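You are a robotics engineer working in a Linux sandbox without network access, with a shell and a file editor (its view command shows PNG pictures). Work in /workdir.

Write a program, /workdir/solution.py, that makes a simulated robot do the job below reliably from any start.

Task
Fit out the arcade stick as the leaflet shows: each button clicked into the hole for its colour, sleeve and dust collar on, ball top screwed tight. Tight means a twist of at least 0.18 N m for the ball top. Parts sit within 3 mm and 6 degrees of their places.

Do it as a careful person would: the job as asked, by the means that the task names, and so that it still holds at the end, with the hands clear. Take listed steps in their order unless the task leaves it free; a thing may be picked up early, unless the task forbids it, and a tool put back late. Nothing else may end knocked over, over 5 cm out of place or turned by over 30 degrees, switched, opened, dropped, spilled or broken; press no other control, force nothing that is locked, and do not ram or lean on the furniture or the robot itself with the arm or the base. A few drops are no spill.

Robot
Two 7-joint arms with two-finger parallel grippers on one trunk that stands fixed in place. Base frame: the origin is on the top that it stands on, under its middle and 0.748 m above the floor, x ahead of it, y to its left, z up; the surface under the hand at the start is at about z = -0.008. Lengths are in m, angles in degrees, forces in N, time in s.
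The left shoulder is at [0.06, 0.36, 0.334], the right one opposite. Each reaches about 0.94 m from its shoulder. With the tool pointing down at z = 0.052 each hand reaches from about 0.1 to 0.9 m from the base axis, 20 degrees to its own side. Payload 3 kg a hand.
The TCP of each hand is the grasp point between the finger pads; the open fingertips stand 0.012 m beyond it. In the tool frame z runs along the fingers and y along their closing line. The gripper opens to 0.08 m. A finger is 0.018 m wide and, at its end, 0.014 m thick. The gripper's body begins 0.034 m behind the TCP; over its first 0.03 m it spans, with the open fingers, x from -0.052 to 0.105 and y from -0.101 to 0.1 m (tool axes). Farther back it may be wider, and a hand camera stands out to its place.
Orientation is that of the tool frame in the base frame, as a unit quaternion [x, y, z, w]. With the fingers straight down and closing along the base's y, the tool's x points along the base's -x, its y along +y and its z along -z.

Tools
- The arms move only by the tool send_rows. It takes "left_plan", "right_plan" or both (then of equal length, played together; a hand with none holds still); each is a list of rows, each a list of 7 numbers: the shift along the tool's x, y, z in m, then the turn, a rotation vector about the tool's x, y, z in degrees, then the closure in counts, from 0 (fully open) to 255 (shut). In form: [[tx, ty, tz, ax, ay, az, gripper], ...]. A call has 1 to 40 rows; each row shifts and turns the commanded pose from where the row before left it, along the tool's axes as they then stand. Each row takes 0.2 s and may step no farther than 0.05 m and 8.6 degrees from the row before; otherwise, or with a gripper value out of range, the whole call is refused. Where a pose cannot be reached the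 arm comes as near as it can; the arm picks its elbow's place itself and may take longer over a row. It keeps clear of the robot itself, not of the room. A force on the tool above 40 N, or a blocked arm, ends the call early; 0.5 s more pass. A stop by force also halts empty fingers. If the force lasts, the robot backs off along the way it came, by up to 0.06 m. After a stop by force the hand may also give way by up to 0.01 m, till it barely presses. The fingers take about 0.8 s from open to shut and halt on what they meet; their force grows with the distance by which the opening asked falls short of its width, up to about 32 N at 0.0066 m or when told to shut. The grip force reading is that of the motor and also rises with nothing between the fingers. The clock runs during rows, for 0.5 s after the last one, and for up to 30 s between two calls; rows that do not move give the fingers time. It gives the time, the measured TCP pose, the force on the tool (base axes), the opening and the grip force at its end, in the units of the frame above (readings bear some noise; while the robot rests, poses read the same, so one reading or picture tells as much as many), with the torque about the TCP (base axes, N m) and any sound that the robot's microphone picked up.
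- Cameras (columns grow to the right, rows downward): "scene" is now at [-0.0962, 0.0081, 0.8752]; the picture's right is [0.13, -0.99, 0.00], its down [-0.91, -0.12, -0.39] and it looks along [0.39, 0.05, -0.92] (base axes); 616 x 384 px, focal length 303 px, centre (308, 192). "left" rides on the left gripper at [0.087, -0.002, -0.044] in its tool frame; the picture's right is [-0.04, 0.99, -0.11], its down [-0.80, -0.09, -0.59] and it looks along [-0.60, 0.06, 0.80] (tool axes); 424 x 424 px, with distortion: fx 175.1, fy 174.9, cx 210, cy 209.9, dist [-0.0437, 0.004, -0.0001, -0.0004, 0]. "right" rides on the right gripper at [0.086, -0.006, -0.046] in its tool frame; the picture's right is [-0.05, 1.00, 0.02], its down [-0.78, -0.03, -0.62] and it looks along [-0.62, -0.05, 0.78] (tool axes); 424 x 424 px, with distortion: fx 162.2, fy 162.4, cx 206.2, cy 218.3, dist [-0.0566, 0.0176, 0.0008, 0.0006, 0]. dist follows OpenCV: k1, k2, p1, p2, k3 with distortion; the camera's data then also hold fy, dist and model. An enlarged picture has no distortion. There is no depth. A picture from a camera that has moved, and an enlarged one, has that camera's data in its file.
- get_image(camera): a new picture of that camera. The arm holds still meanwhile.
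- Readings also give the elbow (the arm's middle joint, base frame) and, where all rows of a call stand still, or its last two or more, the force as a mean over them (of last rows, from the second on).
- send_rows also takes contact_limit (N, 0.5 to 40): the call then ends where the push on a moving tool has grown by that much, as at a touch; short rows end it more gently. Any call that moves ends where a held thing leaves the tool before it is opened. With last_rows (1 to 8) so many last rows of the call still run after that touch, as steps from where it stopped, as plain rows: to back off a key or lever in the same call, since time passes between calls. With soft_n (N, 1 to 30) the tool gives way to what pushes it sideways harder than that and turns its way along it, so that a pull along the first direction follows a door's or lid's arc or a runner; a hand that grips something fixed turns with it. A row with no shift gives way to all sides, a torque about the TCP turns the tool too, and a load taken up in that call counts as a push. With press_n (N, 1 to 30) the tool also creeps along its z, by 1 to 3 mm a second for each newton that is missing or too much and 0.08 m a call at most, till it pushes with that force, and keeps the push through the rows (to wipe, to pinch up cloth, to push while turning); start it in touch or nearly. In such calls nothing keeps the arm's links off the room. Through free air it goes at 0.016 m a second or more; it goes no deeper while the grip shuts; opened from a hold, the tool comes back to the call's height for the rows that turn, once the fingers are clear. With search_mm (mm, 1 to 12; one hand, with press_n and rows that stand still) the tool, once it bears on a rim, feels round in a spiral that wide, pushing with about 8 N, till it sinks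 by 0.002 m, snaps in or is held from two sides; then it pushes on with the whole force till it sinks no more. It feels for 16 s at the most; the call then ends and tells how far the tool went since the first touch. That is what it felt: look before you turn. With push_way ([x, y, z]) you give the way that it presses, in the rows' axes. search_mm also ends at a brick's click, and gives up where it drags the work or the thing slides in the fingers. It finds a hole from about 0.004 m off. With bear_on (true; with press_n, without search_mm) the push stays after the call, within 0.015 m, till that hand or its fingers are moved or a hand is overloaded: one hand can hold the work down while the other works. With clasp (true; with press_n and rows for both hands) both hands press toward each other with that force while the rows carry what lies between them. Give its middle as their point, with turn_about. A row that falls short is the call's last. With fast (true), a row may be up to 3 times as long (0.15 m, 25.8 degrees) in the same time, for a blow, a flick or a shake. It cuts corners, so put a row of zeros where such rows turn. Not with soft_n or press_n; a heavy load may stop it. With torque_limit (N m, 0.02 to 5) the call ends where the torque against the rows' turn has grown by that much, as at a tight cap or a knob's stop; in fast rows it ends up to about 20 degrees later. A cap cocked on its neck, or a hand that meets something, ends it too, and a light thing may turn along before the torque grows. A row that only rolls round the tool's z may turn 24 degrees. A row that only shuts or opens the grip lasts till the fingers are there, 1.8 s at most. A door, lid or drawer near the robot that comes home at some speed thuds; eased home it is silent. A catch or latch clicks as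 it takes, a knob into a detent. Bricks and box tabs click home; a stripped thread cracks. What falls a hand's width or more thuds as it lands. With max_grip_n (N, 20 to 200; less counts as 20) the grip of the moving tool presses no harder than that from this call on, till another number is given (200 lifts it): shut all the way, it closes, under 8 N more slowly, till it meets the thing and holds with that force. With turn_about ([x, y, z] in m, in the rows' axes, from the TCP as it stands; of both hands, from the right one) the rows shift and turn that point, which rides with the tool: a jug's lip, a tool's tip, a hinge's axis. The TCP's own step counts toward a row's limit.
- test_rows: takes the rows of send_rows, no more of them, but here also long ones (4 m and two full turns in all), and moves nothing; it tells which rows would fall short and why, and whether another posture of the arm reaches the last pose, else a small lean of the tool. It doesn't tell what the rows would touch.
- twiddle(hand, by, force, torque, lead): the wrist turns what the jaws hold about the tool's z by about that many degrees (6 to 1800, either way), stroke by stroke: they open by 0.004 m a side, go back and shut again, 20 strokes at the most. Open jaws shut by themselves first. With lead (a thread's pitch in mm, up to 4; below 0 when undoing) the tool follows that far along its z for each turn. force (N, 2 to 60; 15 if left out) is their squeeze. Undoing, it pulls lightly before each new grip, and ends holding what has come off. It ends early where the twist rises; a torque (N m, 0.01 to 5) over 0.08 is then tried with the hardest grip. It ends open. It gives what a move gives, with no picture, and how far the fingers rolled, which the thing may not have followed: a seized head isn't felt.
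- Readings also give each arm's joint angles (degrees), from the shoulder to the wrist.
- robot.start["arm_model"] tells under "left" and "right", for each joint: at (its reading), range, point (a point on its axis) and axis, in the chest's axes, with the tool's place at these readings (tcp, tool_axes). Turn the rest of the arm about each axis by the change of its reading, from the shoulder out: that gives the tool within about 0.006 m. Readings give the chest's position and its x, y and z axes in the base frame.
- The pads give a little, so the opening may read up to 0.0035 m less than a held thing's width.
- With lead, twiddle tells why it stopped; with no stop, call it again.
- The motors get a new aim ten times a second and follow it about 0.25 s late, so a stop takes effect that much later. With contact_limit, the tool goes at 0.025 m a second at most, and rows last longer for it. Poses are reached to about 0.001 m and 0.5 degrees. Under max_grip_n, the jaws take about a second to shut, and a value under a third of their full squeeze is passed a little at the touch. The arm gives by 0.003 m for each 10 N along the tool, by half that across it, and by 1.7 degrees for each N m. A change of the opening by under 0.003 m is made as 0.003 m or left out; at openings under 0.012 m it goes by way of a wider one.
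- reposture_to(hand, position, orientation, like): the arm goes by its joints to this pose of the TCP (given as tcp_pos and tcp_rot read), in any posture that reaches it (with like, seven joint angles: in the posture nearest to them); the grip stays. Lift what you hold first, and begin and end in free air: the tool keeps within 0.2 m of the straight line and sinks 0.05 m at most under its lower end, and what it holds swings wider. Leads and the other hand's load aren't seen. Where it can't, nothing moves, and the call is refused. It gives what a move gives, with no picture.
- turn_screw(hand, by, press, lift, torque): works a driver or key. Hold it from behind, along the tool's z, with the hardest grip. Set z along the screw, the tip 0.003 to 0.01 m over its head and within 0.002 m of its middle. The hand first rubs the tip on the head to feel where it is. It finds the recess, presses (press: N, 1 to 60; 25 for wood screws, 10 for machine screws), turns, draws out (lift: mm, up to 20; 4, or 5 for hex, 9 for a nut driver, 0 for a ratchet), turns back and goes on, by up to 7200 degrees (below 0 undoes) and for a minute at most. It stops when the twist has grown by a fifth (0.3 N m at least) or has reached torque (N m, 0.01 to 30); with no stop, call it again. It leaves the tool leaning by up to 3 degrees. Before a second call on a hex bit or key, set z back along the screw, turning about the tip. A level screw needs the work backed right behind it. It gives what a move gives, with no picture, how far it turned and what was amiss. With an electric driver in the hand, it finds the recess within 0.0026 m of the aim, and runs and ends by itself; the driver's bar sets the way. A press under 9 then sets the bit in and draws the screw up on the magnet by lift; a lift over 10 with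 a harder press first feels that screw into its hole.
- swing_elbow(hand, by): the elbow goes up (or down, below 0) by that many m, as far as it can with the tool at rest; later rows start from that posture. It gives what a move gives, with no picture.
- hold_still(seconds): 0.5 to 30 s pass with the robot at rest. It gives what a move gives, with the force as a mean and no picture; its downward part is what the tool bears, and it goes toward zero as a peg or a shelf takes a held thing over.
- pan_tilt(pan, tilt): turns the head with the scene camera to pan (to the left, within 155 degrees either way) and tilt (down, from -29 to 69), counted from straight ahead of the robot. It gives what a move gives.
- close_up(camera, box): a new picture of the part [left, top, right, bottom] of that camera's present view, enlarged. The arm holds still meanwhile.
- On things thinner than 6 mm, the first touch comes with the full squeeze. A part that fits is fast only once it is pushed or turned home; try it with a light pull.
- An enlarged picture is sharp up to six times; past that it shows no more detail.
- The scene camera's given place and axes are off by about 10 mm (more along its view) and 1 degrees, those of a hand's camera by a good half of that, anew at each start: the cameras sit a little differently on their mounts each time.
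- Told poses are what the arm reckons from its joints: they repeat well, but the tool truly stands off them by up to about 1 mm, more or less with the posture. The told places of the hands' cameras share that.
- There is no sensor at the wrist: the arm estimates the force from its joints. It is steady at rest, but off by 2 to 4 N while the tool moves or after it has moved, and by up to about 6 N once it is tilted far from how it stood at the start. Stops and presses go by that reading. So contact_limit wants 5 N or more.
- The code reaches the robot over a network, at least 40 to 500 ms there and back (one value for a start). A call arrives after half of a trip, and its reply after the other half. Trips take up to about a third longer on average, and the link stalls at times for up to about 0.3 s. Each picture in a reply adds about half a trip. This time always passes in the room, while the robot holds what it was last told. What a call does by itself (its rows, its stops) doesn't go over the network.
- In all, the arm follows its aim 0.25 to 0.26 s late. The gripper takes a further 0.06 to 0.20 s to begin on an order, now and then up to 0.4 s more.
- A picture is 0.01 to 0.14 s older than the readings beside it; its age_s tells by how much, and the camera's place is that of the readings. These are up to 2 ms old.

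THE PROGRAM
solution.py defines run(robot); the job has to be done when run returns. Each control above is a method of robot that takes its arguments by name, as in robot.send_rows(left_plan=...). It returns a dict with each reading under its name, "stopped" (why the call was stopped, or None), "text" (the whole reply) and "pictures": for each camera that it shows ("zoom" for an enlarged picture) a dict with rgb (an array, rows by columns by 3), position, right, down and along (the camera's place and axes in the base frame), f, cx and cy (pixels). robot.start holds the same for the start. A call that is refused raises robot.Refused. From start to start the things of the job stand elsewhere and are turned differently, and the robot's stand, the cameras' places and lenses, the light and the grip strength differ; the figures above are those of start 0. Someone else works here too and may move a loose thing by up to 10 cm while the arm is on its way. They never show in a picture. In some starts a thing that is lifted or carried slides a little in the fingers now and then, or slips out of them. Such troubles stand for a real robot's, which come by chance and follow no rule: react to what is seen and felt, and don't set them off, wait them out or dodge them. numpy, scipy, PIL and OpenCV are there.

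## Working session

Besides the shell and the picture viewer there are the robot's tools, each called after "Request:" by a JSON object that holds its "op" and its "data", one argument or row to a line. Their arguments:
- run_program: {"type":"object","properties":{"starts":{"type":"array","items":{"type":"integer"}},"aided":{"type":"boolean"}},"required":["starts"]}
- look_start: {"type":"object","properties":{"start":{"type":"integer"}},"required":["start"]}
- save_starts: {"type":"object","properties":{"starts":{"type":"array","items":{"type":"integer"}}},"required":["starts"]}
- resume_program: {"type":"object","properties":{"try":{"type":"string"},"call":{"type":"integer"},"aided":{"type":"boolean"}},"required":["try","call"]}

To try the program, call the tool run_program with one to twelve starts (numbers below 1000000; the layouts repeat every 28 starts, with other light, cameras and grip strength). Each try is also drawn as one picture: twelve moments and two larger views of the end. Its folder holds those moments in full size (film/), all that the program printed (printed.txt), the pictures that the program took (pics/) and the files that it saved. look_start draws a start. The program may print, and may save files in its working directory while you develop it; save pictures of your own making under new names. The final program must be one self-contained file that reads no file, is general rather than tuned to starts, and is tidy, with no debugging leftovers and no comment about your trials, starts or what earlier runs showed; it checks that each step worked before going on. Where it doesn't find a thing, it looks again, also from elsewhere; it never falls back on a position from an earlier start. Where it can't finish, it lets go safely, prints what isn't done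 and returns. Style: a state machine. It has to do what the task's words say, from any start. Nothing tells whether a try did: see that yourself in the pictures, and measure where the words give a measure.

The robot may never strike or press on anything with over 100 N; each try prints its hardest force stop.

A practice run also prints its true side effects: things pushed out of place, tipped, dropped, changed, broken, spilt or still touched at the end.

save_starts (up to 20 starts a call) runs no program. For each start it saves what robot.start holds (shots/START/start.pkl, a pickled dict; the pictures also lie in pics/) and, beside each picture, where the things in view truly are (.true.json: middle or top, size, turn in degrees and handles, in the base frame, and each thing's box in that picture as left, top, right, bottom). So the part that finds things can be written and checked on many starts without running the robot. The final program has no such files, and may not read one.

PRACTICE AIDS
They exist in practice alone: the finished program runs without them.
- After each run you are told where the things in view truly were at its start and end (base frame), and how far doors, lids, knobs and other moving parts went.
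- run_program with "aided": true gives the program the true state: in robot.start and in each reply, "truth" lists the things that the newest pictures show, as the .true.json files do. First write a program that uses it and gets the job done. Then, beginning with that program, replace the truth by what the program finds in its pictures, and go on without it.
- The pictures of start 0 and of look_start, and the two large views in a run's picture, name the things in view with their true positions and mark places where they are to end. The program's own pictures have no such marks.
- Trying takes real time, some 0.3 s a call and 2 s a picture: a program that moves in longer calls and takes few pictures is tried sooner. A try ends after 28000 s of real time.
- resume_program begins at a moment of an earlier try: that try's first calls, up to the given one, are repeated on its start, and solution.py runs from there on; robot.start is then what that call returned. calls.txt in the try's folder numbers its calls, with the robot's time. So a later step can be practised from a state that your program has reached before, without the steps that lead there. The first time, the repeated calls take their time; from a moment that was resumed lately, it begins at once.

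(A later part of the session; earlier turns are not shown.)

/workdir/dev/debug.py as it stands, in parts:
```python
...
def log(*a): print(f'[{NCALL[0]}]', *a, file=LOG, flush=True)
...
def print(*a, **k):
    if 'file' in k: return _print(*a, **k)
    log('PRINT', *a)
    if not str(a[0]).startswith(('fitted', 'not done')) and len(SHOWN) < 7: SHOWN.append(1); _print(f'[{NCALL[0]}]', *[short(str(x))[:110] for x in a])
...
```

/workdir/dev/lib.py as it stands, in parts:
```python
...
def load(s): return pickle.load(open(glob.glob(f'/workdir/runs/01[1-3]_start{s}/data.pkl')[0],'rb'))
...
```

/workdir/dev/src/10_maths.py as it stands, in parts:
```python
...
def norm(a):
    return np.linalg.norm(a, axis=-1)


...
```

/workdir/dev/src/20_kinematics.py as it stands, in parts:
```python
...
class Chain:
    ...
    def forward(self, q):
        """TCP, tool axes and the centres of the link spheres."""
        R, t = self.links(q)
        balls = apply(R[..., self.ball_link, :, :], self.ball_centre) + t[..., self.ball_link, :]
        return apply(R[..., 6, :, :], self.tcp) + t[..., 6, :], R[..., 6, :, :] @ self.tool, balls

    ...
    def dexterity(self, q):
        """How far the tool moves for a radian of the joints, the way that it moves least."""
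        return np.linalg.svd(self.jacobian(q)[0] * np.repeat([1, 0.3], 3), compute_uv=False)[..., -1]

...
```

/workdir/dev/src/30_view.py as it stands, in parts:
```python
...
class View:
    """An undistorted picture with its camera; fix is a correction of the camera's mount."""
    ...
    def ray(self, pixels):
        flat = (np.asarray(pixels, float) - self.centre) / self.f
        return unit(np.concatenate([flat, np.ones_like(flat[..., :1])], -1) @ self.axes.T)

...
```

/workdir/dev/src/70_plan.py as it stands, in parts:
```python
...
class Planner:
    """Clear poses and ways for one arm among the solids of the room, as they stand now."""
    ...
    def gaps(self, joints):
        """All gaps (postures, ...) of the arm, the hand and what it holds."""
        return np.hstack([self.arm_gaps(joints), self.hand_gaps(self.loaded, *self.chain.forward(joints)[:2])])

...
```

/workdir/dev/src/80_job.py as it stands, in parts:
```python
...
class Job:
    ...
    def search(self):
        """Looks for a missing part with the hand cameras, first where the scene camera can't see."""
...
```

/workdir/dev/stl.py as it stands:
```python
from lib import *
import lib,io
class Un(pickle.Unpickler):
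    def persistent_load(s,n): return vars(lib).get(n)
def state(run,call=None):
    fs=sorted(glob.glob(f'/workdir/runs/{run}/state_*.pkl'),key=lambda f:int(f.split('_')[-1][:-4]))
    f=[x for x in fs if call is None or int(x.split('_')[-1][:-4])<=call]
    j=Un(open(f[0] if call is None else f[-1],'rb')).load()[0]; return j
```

```bash
cd /workdir/dev && cat > t_ref.py <<'P'
from stl import *
import re
v=View(pickle.load(open('../runs/023_start6/m0.pkl','rb'))); r=v.ray(np.array([300,432])*424/600); print('palm edge slope',r[2]/norm(r[:2]))
for run in ('025_start1','025_start2','025_start0','025_start4'):
    j=state(run); j.room.parts=[]; last={}; ok=[]
    P={a.name[0]:Planner(a,j.room,.03) for a in j.arms}
    def d(h,q):
        g=P[h].gaps(np.array(q,float)[None])[0]; n=len(P[h].solids); g[n+1+17:n+1+20]=1; i=np.argsort(g)[:2]; return [(('A%d'%k if k<n else 'self' if k==n else 'H%d'%(k-n-1)),int(g[k]*1e3)) for k in i]
    for l in open(f'../runs/{run}/log.txt',errors='ignore').readlines()[:2500]:
        m=re.search(r"REFUSED.*'position': (\[.*?\]), 'like': (\[.*?\])} (.)",l)
        if m: q=eval(m[2]); print(run[-1],l.split()[0],m[3],m[1],np.round(q).astype(int),d(m[3],q),'FROM',last.get(m[3]) and (last[m[3]],d(m[3],last[m[3]])))
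        m=re.search(r"\. repo (.).*op \S+ \[(.*?)\]",l)
        if m: last[m[1]]=[int(x) for x in m[2].split()]; ok.append(d(m[1],last[m[1]])[0][::-1])
        m=re.search(r"\. send (.) (\d+)",l)
        if m and int(m[2])>2: last[m[1]]=None
    print(' accepted',sorted(set(ok))[:14])
P
python t_ref.py | cut -c1-200
```

```text
palm edge slope -0.27998336930584056
1 [148] l [0.291, 0.173, 0.099] [  -9   21   58  146  140  -28 -177] [('A10', 112), ('self', 132)] FROM ([6, 19, 49, 133, 93, -2, -121], [('H12', 91), ('A10', 123)])
1 [152] l [0.291, 0.173, 0.098] [  -1   18   48  145  149  -27 -176] [('A10', 119), ('H5', 130)] FROM ([6, 19, 49, 133, 93, -2, -121], [('H12', 91), ('A10', 123)])
1 [229] r [0.292, 0.153, 0.095] [ 75  25 -14 127 -96   7 -47] [('A18', 116), ('A20', 124)] FROM ([88, 16, -32, 142, -138, -16, -8], [('H2', 76), ('H1', 115)])
1 [232] r [0.35, 0.225, 0.095] [ 60  34   5 111 -56  29 -86] [('A20', 66), ('A18', 121)] FROM None
1 [384] r [0.252, 0.429, 0.111] [ 57  65  25  59  16  52 -26] [('A20', 51), ('H6', 54)] FROM None
1 [386] r [0.262, 0.457, 0.102] [59 64 22 67 51 28 83] [('A20', 54), ('H6', 57)] FROM ([56, 61, 26, 59, 6, 64, -51], [('H40', 41), ('H6', 43)])
 accepted [(7, 'A20'), (8, 'A20'), (9, 'A20'), (10, 'A20'), (13, 'A41'), (17, 'A20'), (23, 'A20'), (24, 'H10'), (27, 'A20'), (29, 'H20'), (31, 'A41'), (31, 'H10'), (32, 'A41'), (33, 'A41')]
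2 [140] r [0.409, -0.029, 0.117] [ 12  15  39 146  67  -1 -57] [('H12', 90), ('A12', 156)] FROM None
2 [143] r [0.22, 0.053, 0.096] [ 29  13  36 148 -21  23 -96] [('A3', 99), ('H2', 109)] FROM None
2 [223] l [0.196, -0.085, 0.141] [  27   15   57  143   98  -10 -133] [('H2', 60), ('A3', 80)] FROM ([45, 18, 38, 138, 42, 9, -80], [('A21', 58), ('A3', 75)])
2 [226] l [0.151, 0.109, 0.097] [  16   18   64  152  139  -26 -162] [('H2', 74), ('A3', 76)] FROM None
2 [230] l [0.151, 0.109, 0.096] [  13   21   70  153  133  -27 -156] [('A3', 68), ('H2', 74)] FROM None
2 [234] l [0.151, 0.109, 0.096] [  22   16   58  151  145  -25 -168] [('H2', 73), ('A10', 80)] FROM None
2 [238] l [0.151, 0.108, 0.096] [  27   15   52  150  149  -24 -174] [('H2', 73), ('A10', 81)] FROM None
2 [278] l [0.283, -0.121, 0.152] [  23   21   52  134   95  -10 -125] [('A10', 84), ('A21', 109)] FROM ([34, 25, 34, 125, 40, 13, -101], [('A10', 93), ('A21', 93)])
2 [281] l [0.188, 0.095, 0.096] [  15   22   60  147  138  -28 -129] [('H2', 49), ('A10', 79)] FROM None
2 [285] l [0.189, 0.095, 0.096] [  19   20   54  146  143  -27 -135] [('H2', 49), ('A10', 81)] FROM None
2 [342] l [0.264, 0.06, 0.121] [  37   -2   30  161   97    7 -122] [('A10', 63), ('H2', 109)] FROM None
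2 [343] l [0.264, 0.083, 0.101] [  39    1   27  162   95    3 -117] [('A10', 71), ('H2', 106)] FROM None
2 [344] l [0.284, 0.109, 0.11] [  34    2   31  159  112   -5 -143] [('A10', 71), ('H2', 131)] FROM None
2 [347] l [0.327, 0.022, 0.152] [ 36  -1  21 155  66  13 -95] [('A10', 66), ('H12', 135)] FROM None
2 [348] l [0.303, 0.024, 0.12] [ 35   3  23 155  73  15 -94] [('A10', 72), ('A19', 122)] FROM None
2 [352] l [0.28, -0.012, 0.126] [  33    4   29  151   92   15 -118] [('A10', 74), ('H2', 122)] FROM None
2 [353] l [0.352, 0.04, 0.177] [  31   -4   25  150  123    6 -145] [('A10', 62), ('H12', 145)] FROM None
2 [354] l [0.317, 0.014, 0.146] [  22    0   36  153   94   15 -121] [('A10', 69), ('H12', 137)] FROM None
2 [355] l [0.283, -0.018, 0.123] [ 27   6  30 150  60  25 -65] [('A10', 74), ('A19', 125)] FROM None
2 [359] l [0.315, -0.049, 0.162] [ 27   4  31 146  50  24 -68] [('A10', 73), ('H12', 135)] FROM None
2 [360] l [0.343, -0.052, 0.209] [  23   -2   30  146  107   30 -133] [('A10', 66), ('H12', 134)] FROM None
2 [385] l [0.077, -0.209, 0.098] [ 36  35  48 130  13  16  93] [('H9', 19), ('H21', 27)] FROM ([23, 30, 53, 138, 72, -7, -11], [('H2', 84), ('A21', 85)])
2 [397] l [0.173, -0.13, 0.145] [  41   21   18  133 -106  -17   37] [('H2', 61), ('A10', 93)] FROM None
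2 [400] l [0.267, 0.103, 0.097] [  39   18   -6  141 -143  -28   50] [('A10', 89), ('A19', 120)] FROM None
 accepted [(9, 'A41'), (10, 'A21'), (11, 'A20'), (15, 'A3'), (16, 'A21'), (16, 'H1'), (17, 'A41'), (22, 'A3'), (22, 'A41'), (22, 'H6'), (25, 'A20'), (29, 'A41'), (29, 'H40'), (32, 'A20')]
 accepted [(8, 'H40'), (9, 'A21'), (18, 'A41'), (18, 'H40'), (19, 'A41'), (19, 'H40'), (20, 'H20'), (21, 'H10'), (21, 'H3'), (22, 'H3'), (23, 'A41'), (24, 'H12'), (25, 'A20'), (25, 'A41')]
4 [57] r [0.268, 0.192, 0.185] [ 36  32  40 103 -27  71 -92] [('A20', 48), ('A41', 72)] FROM ([32, 49, 65, 89, -60, 97, -29], [('A20', 13), ('A40', 34)])
4 [131] r [0.171, 0.262, 0.098] [ 29  53  55 104 -42  51 102] [('H6', 7), ('H40', 9)] FROM ([31, 43, 44, 108, -32, 53, 52], [('A20', 55), ('H5', 60)])
4 [150] l [0.592, 0.343, 0.193] [-31  14  44 148  45 -24 -41] [('H12', 45), ('H11', 104)] FROM ([-25, 1, 14, 152, -44, -25, -76], [('H11', 84), ('H12', 86)])
4 [216] r [0.171, 0.262, 0.098] [ 36  46  46 106 -31  46  96] [('H6', 7), ('A20', 8)] FROM None
 accepted [(7, 'H6'), (8, 'H6'), (9, 'H6'), (13, 'A20'), (19, 'A41'), (19, 'H11'), (32, 'H20'), (34, 'H2'), (38, 'A41'), (39, 'A20'), (40, 'A41'), (41, 'A41'), (46, 'A41'), (48, 'A41')]
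```

```bash
cd /workdir/dev && cat > t_ref.py <<'P'
from stl import *
import re
A=[]
for run in ('025_start1','025_start2','025_start0','025_start4'):
    j=state(run); j.room.parts=[]; last={}; pos={}; op={}
    P={a.name[0]:Planner(a,j.room,.03) for a in j.arms}
    def d(h,q,ok,tag):
        if h not in last: return
        c=P[h].chain; q0=np.array(last[h],float)
        if norm(c.forward(q0)[0]-pos[h])>.015: return
        Q=np.linspace(q0,q,30); p,R,_=c.forward(Q); g=P[h].gaps(Q); n=len(P[h].solids); k=g.min(0).argmin()
        tilt=np.degrees(np.arccos(-R[:,2,2])); 
        A.append((ok,.005<op[h]<.036,run[-1]+tag,'sink',int((min(p[0,2],p[-1,2])-p[:,2].min())*1e3),'tilt',tilt[0].round(),tilt.max().round(),tilt[-1].round(),'gap',int(g.min()*1e3),('A%d'%k if k<n else 'self' if k==n else 'H%d'%(k-n-1)),'dex',int(c.dexterity(Q).min()*1e3),np.round(q-q0).astype(int)))
    for l in open(f'../runs/{run}/log.txt',errors='ignore').readlines()[:2500]:
        m=re.search(r"REFUSED.*'position': (\[.*?\]), 'like': (\[.*?\])} (.)",l)
        if m: d(m[3],eval(m[2]),False,l.split()[0])
        m=re.search(r"\. repo (.).*op \S+ \[(.*?)\]",l)
        if m: q=[int(x) for x in m[2].split()]; d(m[1],q,True,l.split()[0]); last[m[1]]=q
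        m=re.search(r"\. (?:send|repo) (.) .* t [\d.]+ \[(.*?)\].* op (\S+)",l)
        if m: pos[m[1]]=np.array(m[2].split(),float)/1e3; op[m[1]]=float(m[3])
for a in A:
    if not a[0]: print(*a[1:])
print('accepted holding')
for a in A:
    if a[0] and a[1]: print(*a[2:])
print('accepted empty',sum(a[0] and not a[1] for a in A),np.max([abs(a[-1]) for a in A if a[0] and not a[1]],0))
P
python t_ref.py | cut -c1-200
```

```text
True 1[148] sink 0 tilt 36.0 36.0 0.0 gap 17 H19 dex 13 [-15   2   9  13  47 -26 -56]
True 1[152] sink 0 tilt 36.0 36.0 0.0 gap 19 H19 dex 14 [ -7  -1  -1  12  56 -25 -55]
True 1[229] sink 2 tilt 12.0 32.0 32.0 gap 26 H18 dex 21 [-13   9  18 -15  42  23 -39]
True 1[384] sink 1 tilt 10.0 35.0 35.0 gap 51 A20 dex 48 [  3  -1  -3   8  36 -23 110]
True 1[386] sink 0 tilt 28.0 52.0 52.0 gap 34 H6 dex 62 [  3   3  -4   8  45 -36 134]
True 2[140] sink 3 tilt 0.0 24.0 24.0 gap 64 H18 dex 5 [ 16  -1   0   2 -89  24 -38]
True 2[223] sink 0 tilt 27.0 30.0 27.0 gap 58 A21 dex 6 [-18  -3  19   5  56 -19 -53]
True 2[278] sink 0 tilt 32.0 37.0 32.0 gap 79 H18 dex 6 [-11  -4  18   9  55 -23 -24]
True 2[342] sink 3 tilt 9.0 23.0 23.0 gap 22 H6 dex 1 [ -4  -7  -1  -2 -62  29  71]
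True 2[343] sink 5 tilt 9.0 18.0 18.0 gap 22 H6 dex 3 [ -2  -4  -4  -1 -64  25  76]
True 2[344] sink 2 tilt 9.0 18.0 18.0 gap 22 H6 dex 2 [ -7  -3   0  -4 -47  17  50]
False 2[385] sink 0 tilt 29.0 34.0 30.0 gap 19 H9 dex 26 [ 13   5  -5  -8 -59  23 104]
True 2[397] sink 0 tilt 15.0 32.0 32.0 gap 10 A21 dex 6 [  5 -14 -28   5 -50 -38  16]
False 4[57] sink 0 tilt 29.0 29.0 16.0 gap 10 A20 dex 108 [  4 -17 -25  14  33 -26 -63]
False 4[131] sink 0 tilt 10.0 10.0 10.0 gap 7 H6 dex 126 [ -2  10  11  -4 -10  -2  50]
True 4[150] sink 0 tilt 48.0 49.0 40.0 gap 41 H12 dex 33 [-6 13 30 -4 89  1 35]
accepted holding
1[145] sink 0 tilt 0.0 25.0 25.0 gap 35 A21 dex 112 [-14  -7   7   4  38 -11 -36]
1[146] sink 0 tilt 25.0 43.0 43.0 gap 31 A41 dex 76 [-14  -8   7   3  37 -10 -35]
1[147] sink 0 tilt 43.0 44.0 36.0 gap 31 A41 dex 21 [-10  -1   3  14  46 -22 -53]
1[156] sink 0 tilt 36.0 36.0 22.0 gap 57 H19 dex 9 [-12  -3  13   8  20 -21 -13]
1[157] sink 0 tilt 22.0 22.0 1.0 gap 40 H18 dex 38 [ -3   5  -4   5  27  -6 -23]
1[228] sink 1 tilt 10.0 12.0 12.0 gap 25 H3 dex 36 [-23   6   1 -13  23  11  -9]
1[234] sink 0 tilt 42.0 44.0 43.0 gap 38 A20 dex 32 [-12   1  14  -7  29  13 -29]
1[235] sink 0 tilt 43.0 43.0 25.0 gap 37 H18 dex 66 [-17   2  20  -3  27  18 -31]
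1[236] sink 6 tilt 25.0 25.0 7.0 gap 26 H18 dex 110 [-16   2  19  -3  29  18 -33]
1[385] sink 0 tilt 10.0 28.0 28.0 gap 41 H40 dex 48 [  2  -5  -2   8  26 -11  85]
1[431] sink 0 tilt 50.0 50.0 32.0 gap 22 H10 dex 52 [-14   0  24  -8 -61  19 -49]
1[432] sink 0 tilt 32.0 32.0 22.0 gap 8 A20 dex 52 [ -1   6   6   7 -40  -8 -37]
2[148] sink 0 tilt 31.0 35.0 35.0 gap 64 H19 dex 19 [ 13  -5  -7  -1 -20   8  35]
2[149] sink 0 tilt 35.0 35.0 21.0 gap 56 H19 dex 40 [ 19  -7 -17   7 -31  14  45]
2[150] sink 0 tilt 21.0 21.0 0.0 gap 39 H18 dex 59 [ 18  -6 -17   6 -32  14  46]
2[222] sink 0 tilt 0.0 27.0 27.0 gap 16 A21 dex 57 [-23  -2  25   6  52 -20 -49]
2[243] sink 1 tilt 16.0 16.0 1.0 gap 39 H18 dex 24 [  7  -1  -8  -1  44  -6 -38]
2[277] sink 0 tilt 0.0 32.0 32.0 gap 89 H17 dex 71 [-14  -5  19   9  53 -23 -22]
2[290] sink 0 tilt 27.0 27.0 1.0 gap 38 H18 dex 3 [  4   7  -5   1  52 -17 -28]
2[362] sink 0 tilt 35.0 38.0 35.0 gap 63 A10 dex 31 [  2  -4   3  -6 -46  12  42]
2[363] sink 0 tilt 35.0 35.0 19.0 gap 35 H18 dex 60 [ -3   4  -6  20 -56  23 101]
2[407] sink 0 tilt 13.0 22.0 22.0 gap 26 H19 dex 28 [ 11 -14  -7  -7  28  18 -20]
2[408] sink 0 tilt 22.0 22.0 18.0 gap 44 H19 dex 39 [  1 -10   9   6  27  -7 -18]
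2[409] sink 0 tilt 18.0 18.0 10.0 gap 37 H18 dex 43 [  2 -13   9   5  33  -6 -20]
2[459] sink 6 tilt 16.0 16.0 7.0 gap 33 H18 dex 108 [  8 -20 -15  11  17 -24  24]
2[460] sink 0 tilt 7.0 8.0 7.0 gap 26 H18 dex 93 [  9  -9 -21   9  15 -10  12]
2[461] sink 0 tilt 7.0 7.0 0.0 gap 28 H18 dex 71 [ 10  -8 -21   9  15 -10  11]
2[483] sink 0 tilt 2.0 2.0 1.0 gap 42 H12 dex 64 [ 10  22  -7 -37   3  15  63]
0[468] sink 10 tilt 9.0 31.0 31.0 gap 28 H18 dex 94 [  4 -22 -11 -14  33  11  47]
0[469] sink 0 tilt 31.0 36.0 36.0 gap 43 H18 dex 88 [  6 -19 -20 -10  13   9  23]
0[470] sink 0 tilt 36.0 36.0 25.0 gap 45 H12 dex 97 [  9 -19 -22 -10  13   9  23]
0[471] sink 0 tilt 25.0 25.0 1.0 gap 115 A11 dex 132 [  5 -20 -19 -11  15   9  22]
0[676] sink 0 tilt 1.0 41.0 41.0 gap 77 H41 dex 122 [  6  18  22  10  46 -42  -9]
0[677] sink 0 tilt 41.0 53.0 50.0 gap 61 H41 dex 50 [  3  17  22   9  49 -40 -10]
0[678] sink 5 tilt 50.0 50.0 15.0 gap 35 H3 dex 26 [  0  20  29  10  44 -42  -5]
0[680] sink 3 tilt 15.0 51.0 51.0 gap 35 H3 dex 34 [  5   5 -21  -8 -51  41   3]
0[681] sink 0 tilt 51.0 61.0 61.0 gap 51 H17 dex 49 [  4   6 -20  -8 -49  39   1]
0[682] sink 0 tilt 61.0 61.0 44.0 gap 46 H21 dex 120 [  9  16  13 -21 -50   9 -22]
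0[683] sink 0 tilt 44.0 44.0 15.0 gap 9 A21 dex 107 [ 10  13  10 -21 -47   6 -23]
0[685] sink 0 tilt 15.0 15.0 15.0 gap 9 A21 dex 107 [ -5 -19 -13  12  15   9  34]
0[686] sink 0 tilt 15.0 31.0 31.0 gap 70 A21 dex 112 [ -7 -18 -11  12  13  10  35]
0[687] sink 0 tilt 31.0 31.0 21.0 gap 36 A41 dex 117 [-13 -29 -15   3  15   4  -2]
0[688] sink 0 tilt 21.0 21.0 1.0 gap 124 A11 dex 125 [-12 -29 -16   3  15   5  -2]
0[698] sink 0 tilt 1.0 1.0 1.0 gap 148 A6 dex 143 [0 0 0 0 0 1 0]
0[700] sink 0 tilt 1.0 2.0 2.0 gap 122 A3 dex 143 [-20 -12  18  12  15  -4 -26]
0[701] sink 0 tilt 2.0 3.0 3.0 gap 61 A3 dex 151 [-14  -9  14  14  11  -7 -21]
0[702] sink 0 tilt 3.0 8.0 8.0 gap 32 A3 dex 154 [-19 -10  18  13  13  -6 -25]
0[703] sink 0 tilt 8.0 15.0 15.0 gap 33 A3 dex 136 [-21 -11  17  13  15  -6 -26]
0[705] sink 0 tilt 15.0 15.0 5.0 gap 43 A3 dex 136 [ 28  18 -25 -17 -22   5  36]
0[706] sink 0 tilt 5.0 5.0 2.0 gap 48 A3 dex 152 [ 21  10 -20 -18 -14  10  29]
0[707] sink 0 tilt 2.0 2.0 1.0 gap 104 A3 dex 143 [ 25  14 -22 -17 -18   7  33]
0[709] sink 0 tilt 1.0 12.0 12.0 gap 83 H11 dex 127 [ 15  23   9   3  -5 -37 -12]
0[710] sink 0 tilt 12.0 24.0 24.0 gap 65 A41 dex 86 [ 17  24   6   3  -7 -36 -10]
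0[711] sink 0 tilt 24.0 45.0 45.0 gap 25 H9 dex 75 [ 18  22   5   4  -8 -38  -7]
0[713] sink 0 tilt 45.0 45.0 26.0 gap 25 H9 dex 73 [-16 -23  -7  -4   6  37  10]
0[714] sink 0 tilt 26.0 26.0 12.0 gap 60 A41 dex 82 [-13 -23 -11  -3   7  37  10]
0[715] sink 0 tilt 12.0 12.0 1.0 gap 81 H11 dex 132 [-21 -23  -2  -4   6  38   9]
0[717] sink 0 tilt 1.0 21.0 21.0 gap 101 H11 dex 121 [ -5  20  24   9 -17 -16 -59]
0[718] sink 0 tilt 21.0 23.0 21.0 gap 58 H12 dex 88 [ -1  18  20   9 -16 -16 -60]
0[719] sink 12 tilt 21.0 21.0 0.0 gap 81 H12 dex 82 [ -7  22  26   9 -19 -15 -59]
0[721] sink 0 tilt 0.0 7.0 7.0 gap 100 A41 dex 106 [ 23   1 -24 -14   9   3  55]
0[722] sink 0 tilt 7.0 12.0 12.0 gap 93 H17 dex 127 [ 23   1 -24 -13   8   4  55]
0[723] sink 0 tilt 12.0 14.0 14.0 gap 66 A16 dex 121 [ 23   1 -23 -13   9   4  55]
0[724] sink 0 tilt 14.0 30.0 30.0 gap 31 H17 dex 121 [ 23   8 -35   4   7  -5  56]
0[725] sink 0 tilt 30.0 45.0 45.0 gap 31 H17 dex 123 [ 25   8 -37   5  10  -4  56]
0[727] sink 7 tilt 45.0 45.0 28.0 gap 49 H12 dex 118 [-20 -16  17  -3   1  12 -22]
0[728] sink 0 tilt 28.0 28.0 16.0 gap 43 H12 dex 117 [-19 -15  14  -2   3  11 -23]
0[729] sink 0 tilt 16.0 16.0 9.0 gap 50 H12 dex 119 [-20 -15  16  -3   2  11 -21]
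0[730] sink 0 tilt 9.0 9.0 6.0 gap 60 A11 dex 122 [-22 -16  13   6   2   5 -17]
0[731] sink 0 tilt 6.0 6.0 1.0 gap 114 A11 dex 133 [-23 -17  13   7   1   5 -16]
4[148] sink 0 tilt 11.0 32.0 32.0 gap 61 A10 dex 32 [-1 -6 12  4 52  0 23]
4[149] sink 0 tilt 32.0 48.0 48.0 gap 84 H11 dex 30 [-1 -7 14  3 52  1 25]
accepted empty 468 [ 49  32  41  36  86  43 150]
```

```bash
cd /workdir/dev; ls; wc -l src/*
```

```text
ba.py
ba3.pkl
build.sh
cache
debug.py
ed.py
exp
lay.py
lay2.py
lg.sh
lib.py
m0.png
meas.py
mont.py
resume.sh
sim.py
src
stl.py
survey.py
t.png
t2.png
t2.py
t3.py
t_card.py
t_find.py
t_kin.py
t_probe.py
t_ref.py
t_tight.py
t_top.py
tile.py
z0.png
   15 src/00_head.py
   42 src/10_maths.py
  115 src/20_kinematics.py
   58 src/30_view.py
  124 src/40_shapes.py
  119 src/50_fit.py
  194 src/55_find.py
   25 src/58_calibrate.py
  109 src/60_room.py
  224 src/65_arm.py
  151 src/70_plan.py
  147 src/75_grips.py
  584 src/80_job.py
 1907 total
```

```bash
cd /workdir/dev; cat src/80_job.py | head -420
```

```text
# ---------------------------------------------------------------- the job

Step = namedtuple("Step", "kind hole")

# yaw, pitch, distance, slant
CALIBRATION_VIEWS = [(0, 0, 0.24, 25), (-60, 25, 0.17, 40), (-130, 0, 0.17, 35), (-40, -20, 0.25, 15),
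                     (40, 0, 0.16, 35), (90, 28, 0.24, 15), (150, 0, 0.17, 35)]
PRESS_FORCE = 32
TIGHTENING_TORQUE = 0.3
LAST_TWIST = 6
MOST_TRIES = 14


class Job:
    """The state machine: each state does one thing, checks it, and returns the next state."""

    def __init__(self, robot):
        self.rig = Rig(robot)
        self.arms = self.rig.arms
        self.room = Room([arm.chain.shoulder for arm in self.arms])
        self.steps = None
        self.arm = self.part = self.stance = self.overview = None
        self.last_seen = self.fasten = self.first_stroke = None
        self.avoided = []
        self.tries = self.turned = 0

    def run(self):
        state = self.make_way
        while state:
            try:
                state = state()
            except Setback as setback:
                print(f"{state.__name__}: {setback}")
                self.tries += 1
                state = self.recover if self.tries <= MOST_TRIES else self.finish

    @property
    def seat(self):
        return self.room.seat(*self.steps[0])

    def seat_of(self, part):
        return self.room.seat(*next(step for step in self.steps if step.kind == part.kind))

    # ------------------------------------------------------------ getting to know the place

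    def make_way(self):
        """Raises both arms out of the scene camera's view."""
        for arm in self.arms:
            arm.move(np.array([*arm.position[:2], max(arm.position[2], 0.42)]), step=0.04)
        for arm in sorted(self.arms, key=lambda arm: arm.position[1] * arm.chain.side):
            arm.reposture(arm.parking())
        self.rig.act("pan_tilt", pan=0, tilt=66)
        return self.survey

    def survey(self):
        """Finds the case and reads the leaflet."""
        self.overview = self.rig.overview()
        self.room.case = find_case(Map(self.overview, CASE_HEIGHT), {})
        if not self.room.case:
            raise Setback("the case isn't in sight")
        self.read_room()
        return self.calibrate

    def calibrate(self):
        """Looks at the case from several sides to learn its size and how the cameras really sit."""
        room, sightings = self.room, [("scene", self.overview, self.room.case)]
        for arm in self.arms:
            self.use(arm)
            middle = room.case.place(HOLES.mean(0))
            for wish in CALIBRATION_VIEWS:
                view = self.view_from(middle, 0.1, wish[0] - 45 * arm.chain.side, *wish[1:])
                seen = view and find_case(Map(view, middle[2], around(middle, 0.2)), {}, arm.fingers())
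                if seen:
                    sightings.append((arm.name, view, seen))
                    middle[:2] = seen.place(HOLES.mean(0))[:2]
        fixes, case, error = adjust(sightings, room.case)
        if len(sightings) < 5 or error > 0.001:
            raise Setback("the views of the case don't agree")
        for arm in self.arms:
            arm.fix = fixes.get(arm.name, arm.fix)
        self.rig.scene_fix, room.case, room.doubt = fixes["scene"], case, 0.0
        self.overview = View(self.overview.picture, self.rig.scene_fix)
        colours = self.read_room()
        self.steps = [Step(f"{colours[hole]} button", hole) for hole in (3, 2, 1, 0, 7, 6, 5, 4)]
        self.steps += [Step(kind, None) for kind in ("sleeve", "collar", "ball top")]
        return self.choose

    def read_room(self):
        """Enters what the overview shows into the room; returns the colours that the leaflet gives the holes."""
        room = self.room
        top = Map(self.overview, room.table)
        leaflet = find_leaflet(top)
        if not leaflet:
            raise Setback("the leaflet can't be read")
        colours, room.card = leaflet
        room.wall, room.other_mat = find_wall(top, room.card), find_other_mat(top)
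        room.parts = find_parts(self.overview, room)
        return colours

    # ------------------------------------------------------------ fetching a part

    def choose(self):
        """Picks the part, the arm and the grip for the next step, or a part that has to go out of the way first."""
        self.tries += 1
        if not self.steps or self.tries > MOST_TRIES:
            return self.finish
        parts = [part for part in self.room.parts if part.kind == self.steps[0].kind and (part.score >= SURE or self.tries > 1)]
        options = self.ways_to_take(parts) or self.ways_to_take(
            [other for part in parts for other in parts_in_the_way(self.arms, self.room, part, self.seat)])
        if not options:
            return self.recover
        _, self.stance, self.part = min(options, key=lambda option: option[0])
        return self.approach

    def ways_to_take(self, parts):
        options = []
        for part in parts:
            takes, direct = plan_fetch(self.arms, self.room, part, self.seat_of(part))
            extra = 20 * (not direct) + 30 * (part.score < SURE)
            options += [(take.cost + extra + (take.arm is not self.arm) + self.dislike(take), take, part) for take in takes]
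        return options

    def approach(self):
        """Goes over the part and sees where it is now."""
        arm, stance, room, expected = self.stance.arm, self.stance, self.room, self.part
        self.last_seen = expected.position
        self.use(arm)
        self.avoided.append(stance)
        try:
            self.travel(stance.joints)
        except Refusal:
            return self.choose
        arm.set_opening(stance.opening)
        view = arm.look(expected.position, 0.06)
        fresh = self.note_parts(view, expected.position, 0.07, expected)
        near = [part for part in fresh if part.kind == expected.kind and norm(part.position - expected.position) < 0.015]
        if not near:
            self.note_parts(arm.look(expected.position, 0.14), expected.position, 0.16)
            return self.choose
        self.part = near[0]
        low = stance.low + grip_point(self.part, stance.rotation, room) - grip_point(expected, stance.rotation, room)
        planner = Planner(arm, room, arm.asked_opening, without=self.part)
        if self.part.axis @ expected.axis < 0.98 or planner.hand_gaps(planner.hand, low, stance.rotation).min() < 0.0005:
            return self.choose
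        if not arm.can_reach(low, stance.rotation):
            return self.choose
        self.avoided.pop()
        self.stance = stance._replace(low=low, high=np.array([*low[:2], stance.high[2]]))
        return self.grasp

    def grasp(self):
        """Lowers the fingers round the part, shuts them and lifts."""
        arm, stance, part = self.arm, self.stance, self.part
        over = self.room.support(part.position) + part.scale * BALL.height + 0.005 - lowest_tip(stance.rotation)[2]
        arm.move(np.array([*stance.low[:2], min(over, stance.high[2])]), stance.rotation, step=0.012)
        if not self.lower(stance.low, 0.003):
            self.avoided.append(stance)
            raise Setback(f"the hand met something on its way down to the {part.kind}")
        arm.set_opening(0)
        if not 0.6 * part.shape.width < arm.opening < 2 * part.radius + 0.001:
            raise Setback(f"the fingers didn't get the {part.kind}")
        arm.hold(part)
        self.room.parts.remove(part)
        arm.move(stance.high, stance.rotation, step=0.012)
        return self.carry

    def search(self):
        """Looks for a missing part with the hand cameras, first where the scene camera can't see."""
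        room, kind = self.room, self.steps[0].kind
        x, y = np.meshgrid(np.arange(-0.06, FARTHEST, 0.025), np.arange(-0.4, 0.8, 0.025))
        cells = np.stack([x.ravel(), y.ravel(), np.full(x.size, room.table + 0.008)], 1)
        cells = cells[distances(cells, room.furniture() + room.work()[1:2]).min(1) > 0.005]
        screens = room.work()[1:2] + [solid for arm in self.arms for solid in arm.solids(arm.joints)]
        middle = room.case.position if self.last_seen is None else self.last_seen
        chance = np.where(room.in_sight(self.overview.origin, cells, screens), 0.03, 1.0)
        chance *= np.exp(-(norm(cells - middle) / 0.3) ** 2)
        chance += sum(norm(cells - part.position) < 0.03 for part in room.parts if part.kind == kind)
        for _ in range(16):
            if any(part.kind == kind and part.score >= SURE for part in room.parts):
                break
            cell = cells[np.argmax(np.exp(-(norm(cells[:, None] - cells) / 0.08) ** 2) @ chance * chance ** 0.3)]
            chance[norm(cells - cell) < 0.03] *= 0.1
            towards_case = np.degrees(np.arctan2(*(room.case.position - cell)[1::-1]))
            for arm in sorted(self.arms, key=lambda arm: abs(norm((cell - arm.chain.shoulder)[:2]) - 0.55)):
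                self.use(arm)
                view = self.view_from(cell, 0.13, towards_case, 0, 0.22, 20)
                if view:
                    self.note_parts(view, cell, 0.17)
                    seen = view.holds(view.project(cells), 25) & room.in_sight(view.origin, cells, screens[:1])
                    chance[seen & (norm(cells - cell) < 0.13)] *= 0.01
                    break
        return self.choose

    # ------------------------------------------------------------ fitting a part

    def carry(self):
        """Brings the part over its seat, if this grip can seat it."""
        arm = self.arm
        if not self.check_grip() or abs(arm.held.axis[1]) > 0.06 or arm.held.kind != self.steps[0].kind:
            return self.set_down
        places = seating_stances(arm, self.room, arm.held, self.seat)
        return self.insert if self.bring(places) else self.set_down

    def insert(self):
        """Lines the part up with its seat by sight and lowers it by touch."""
        arm, room, rotation = self.arm, self.room, self.stance.rotation
        planned = self.seat.position
        self.look_at_case(self.seat.position)
        if norm(self.seat.position - planned) > 0.006:
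            return self.carry
        seat, entry = self.seat, entry_height(self.seat, room)
        for gap in (0.005, 0.002):
            if not self.check_grip() or arm.carried().tilt > 2.5:
                raise Setback(f"the {seat.kind} has slid in the fingers")
            aim = np.array([*seat.position[:2], entry + gap]) - rotation @ arm.held.foot
            arm.move(aim, rotation, step=0.005, contact_limit=10)
        low = release_point(arm.held, seat, rotation, room)
        low[:2] = aim[:2]
        if seat.shape is BALL:
            arm.feel(low - 0.003 * UP)
            return self.catch_thread
        self.rig.heard_snap = False
        if not self.lower(low, 0.0012):
            arm.play([arm.aim] * 3, press_n=6, search_mm=3, push_way=(-UP @ rotation).tolist())
            if arm.carried().foot[2] > entry - 0.004:
                raise Setback(f"the {seat.kind} didn't find its seat")
        self.let_go()
        return self.check_seat

    def check_seat(self):
        """Sees whether the part has come to rest in its seat."""
        if not self.is_seated(self.arm.look(self.seat.position, 0.035), self.arm.fingers()):
            raise Setback(f"the {self.seat.kind} isn't seen in its seat")
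        return self.press if self.seat.shape is BUTTON else self.tick_off

    def press(self):
        """Pushes the button home with the shut fingers, little by little, till it clicks."""
        arm, self.fasten = self.arm, self.press
        crown = self.seat.position + UP * (self.seat.height / 2 + UNCLICKED)
        arm.set_opening(0)
        self.go_over(lambda rotation: crown - lowest_tip(rotation))
        arm.move(self.stance.low + 0.003 * UP, self.stance.rotation, step=0.005, contact_limit=10)
        unloaded, push = arm.reading("contact_force")[2], 0
        arm.feel(self.stance.low - 0.001 * UP)
        while not self.rig.heard_snap and push < PRESS_FORCE and arm.aim[0][2] > self.stance.low[2] - 0.016:
            stopped = arm.play(arm.line(arm.aim[0] - 0.0015 * UP, None, 0.0006))
            push = PRESS_FORCE if stopped else arm.reading("contact_force")[2] - unloaded
        home = self.rig.heard_snap or (push >= PRESS_FORCE and abs(arm.position[2] + UNCLICKED - self.stance.low[2]) < 0.001)
        arm.rise(self.stance.high[2])
        if not home:
            self.fasten = None
            raise Setback("the button didn't click")
        return self.tick_off

    def catch_thread(self):
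        """Turns the ball top, still held, till a light pull shows that it is on the thread."""
        arm, pivot = self.arm, self.seat.position
        planner = Planner(arm, self.room, arm.opening)
        for _ in range(2):
            arm.play(arm.arc(pivot, planner.free_turn(arm.joints, pivot, -30), 8, 0.0005))
            self.turned = planner.free_turn(arm.joints, pivot, 90)
            arm.play(arm.arc(pivot, self.turned, 6, 0.0005), torque_limit=TIGHTENING_TORQUE)
            level, rest = arm.position[2], np.array([*arm.aim[0][:2], arm.position[2]])
            arm.play(arm.line(rest + 0.003 * UP, None, 0.0008))
            caught = arm.position[2] < level + 0.0015
            arm.play(arm.line(rest, None, 0.001))
            if caught:
                self.fasten = self.screw
                self.let_go()
                return self.screw
        print("catch_thread: the thread hasn't caught")
        arm.rise(self.stance.high[2])
        return self.set_down

    def screw(self):
        """Sets the open fingers round the ball top, in a posture that leaves room to turn."""
        thread_left = self.seat.scale * max(0.0, THREAD_LENGTH - THREAD_LEAD * self.turned / 360)
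        planned = self.seat.position
        options = [stance for arm in self.arms for stance in turning_stances(arm, self.room, self.seat.moved(UP * thread_left))]
        if not options:
            raise Setback("no hand can get at the ball top")
        stance = min(options, key=lambda stance: stance.cost + 2 * (stance.arm is not self.arm) + self.dislike(stance))
        self.use(stance.arm)
        self.avoided.append(stance)
        self.travel(stance.joints)
        self.arm.set_opening(stance.opening)
        self.look_at_case(planned)
        shift = self.seat.position - planned
        self.stance = stance._replace(low=stance.low + shift, high=stance.high + shift)
        self.arm.move(self.stance.high)
        if not self.lower(self.stance.low, 0.004):
            raise Setback("the hand met something on its way down to the ball top")
        self.avoided.pop()
        self.first_stroke = None
        return self.stroke

    def stroke(self):
        """Turns the open hand back, grips, and turns the ball top on till the stroke ends or it resists."""
        arm, pivot = self.arm, self.seat.position
        if self.turned > 2 * 360 * THREAD_LENGTH / THREAD_LEAD:
            raise Setback("the ball top doesn't get tight")
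        planner = Planner(arm, self.room, self.stance.opening)
        arm.play(arm.arc(pivot, planner.free_turn(arm.joints, pivot, -STROKE / (1 if self.first_stroke else 2)), 8.5))
        arm.set_opening(0)
        if arm.opening < 0.6 * BALL.width:
            self.fasten = None
            raise Setback("the ball top isn't on the shaft")
        stroke, before = max(0, planner.free_turn(arm.joints, pivot, STROKE + LAST_TWIST) - LAST_TWIST), arm.rotation
        resisted = arm.play(arm.arc(pivot, stroke, 8.5, THREAD_LEAD * stroke / 360), torque_limit=TIGHTENING_TORQUE + 0.05)
        self.turned += max(angle_between(before, arm.rotation), 20)
        if resisted:
            return self.tighten
        arm.set_opening(self.stance.opening)
        self.first_stroke = self.first_stroke or (stroke, arm.reading("elbow"))
        if stroke > max(20, 0.6 * self.first_stroke[0]) and norm(arm.reading("elbow") - self.first_stroke[1]) < 0.06:
            return self.stroke
        if self.first_stroke[0] <= 20:
            self.avoided.append(self.stance)
        arm.rise(self.stance.high[2])
        return self.screw

    def tighten(self):
        """Twists the ball top slowly, and reads that twist from what goes when the fingers open."""
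        arm = self.arm
        arm.play(arm.arc(self.seat.position, LAST_TWIST, 1))
        twist = arm.reading("moment")[2]
        arm.set_opening(self.stance.opening)
        if twist - arm.reading("moment")[2] < TIGHTENING_TORQUE:
            return self.stroke
        arm.rise(self.stance.high[2])
        return self.check_seat

    def tick_off(self):
        kind, hole = self.steps.pop(0)
        if hole is None:
            self.room.on_shaft.append(kind)
        else:
            self.room.case.fitted[hole] = KINDS[kind][1]
        self.room.wanted[kind] -= 1
        self.tries, self.avoided, self.last_seen, self.fasten = 0, [], None, None
        print(f"fitted: {kind}")
        return self.choose

    def set_down(self):
        """Stands the part on a free spot, as upright as the hand can, to take it anew."""
        arm, room, held = self.arm, self.room, self.arm.held
        planner = Planner(arm, room, approach_opening(held))
        wished = upright_pitch(held)
        pitches = sorted({float(np.clip(wished, -0.55 * limit, limit)) for limit in range(10, 70, 6)}, key=abs)[::-1]
        awaited = [part for part in room.parts if part.kind == self.steps[0].kind != held.kind]
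        spots = [spot for spot in free_spots(room, arm.position) if all(norm(spot - part.position) > 0.22 for part in awaited)]
        for pitch, spot in itertools.product(pitches, spots[:36:3]):
            def aim(rotation):
                turned = held.moved(0, rotation)
                return spot + UP * turned.depth() - turned.position

            places = stances(planner, [pitch], aim, room.case.position[2] + CARRY_HEIGHT, range(0, 360, 30))
            standing = Part(held.kind, held.scale, spot + UP * held.height / 2)
            if places and plan_fetch(self.arms, room, standing, self.seat_of(held))[1] and self.bring(places):
                break
        else:
            raise Setback(f"there is no place to set the {held.kind} down")
        if not arm.feel(self.stance.low + 0.012 * UP, 0.004):
            arm.feel(self.stance.low - 0.004 * UP)
        self.let_go()
        standing.score = SURE
        room.parts.append(standing)
        return self.choose

    # ------------------------------------------------------------ trouble and the end

    def recover(self):
        """Gets the hand up and clear, and finds out what has become of the part."""
        arm, room = self.arm, self.room
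        if self.steps is None:
            self.arm = None
            return self.make_way
        if arm:
            arm.play([arm.aim] * 2)
            if arm.held and arm.opening < 0.6 * arm.held.shape.width:
                self.last_seen, arm.held = arm.position, None
            if not arm.held and arm.opening > arm.asked_opening + 0.003:
                arm.set_opening(arm.opening + 0.008)
            arm.rise(max(room.case.position[2] + CARRY_HEIGHT, self.stance.high[2] if self.stance else 0))
            if arm.held:
                return self.carry
        self.look_over()
        if arm and (self.fasten or self.is_seated(self.overview)):
            self.use(arm)
            room.parts = [part for part in room.parts if norm(part.position - self.seat.position) > 0.01]
            return self.fasten or {BUTTON: self.press, BALL: self.screw}.get(self.seat.shape, self.tick_off)
        return self.search

    def finish(self):
        """Puts down what is held, takes the hands away and tells what isn't done."""
        for act in (self.set_down, self.lay_down, self.withdraw, self.withdraw):
            try:
                if self.arm and (self.arm.held or act == self.withdraw):
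                    act()
            except Setback as setback:
                print(f"finish: {setback}")
        if self.steps is None:
            print("not done: nothing was fitted")
        for kind, hole in self.steps or []:
            print(f"not done: {kind}" + ("" if hole is None else f" in hole {hole + 1}"))

    def lay_down(self):
        """Lowers the held part onto whatever is under it."""
        self.stance = self.stance._replace(high=self.arm.position, rotation=self.arm.rotation)
        while self.arm.position[2] > self.room.table and not self.arm.feel(self.arm.position - 0.05 * UP, 0.003):
            pass
        self.let_go()

    def withdraw(self):
        self.use(None)

    # ------------------------------------------------------------ moving

    def use(self, arm):
        """Makes an arm the working one, after the other has been parked."""
```

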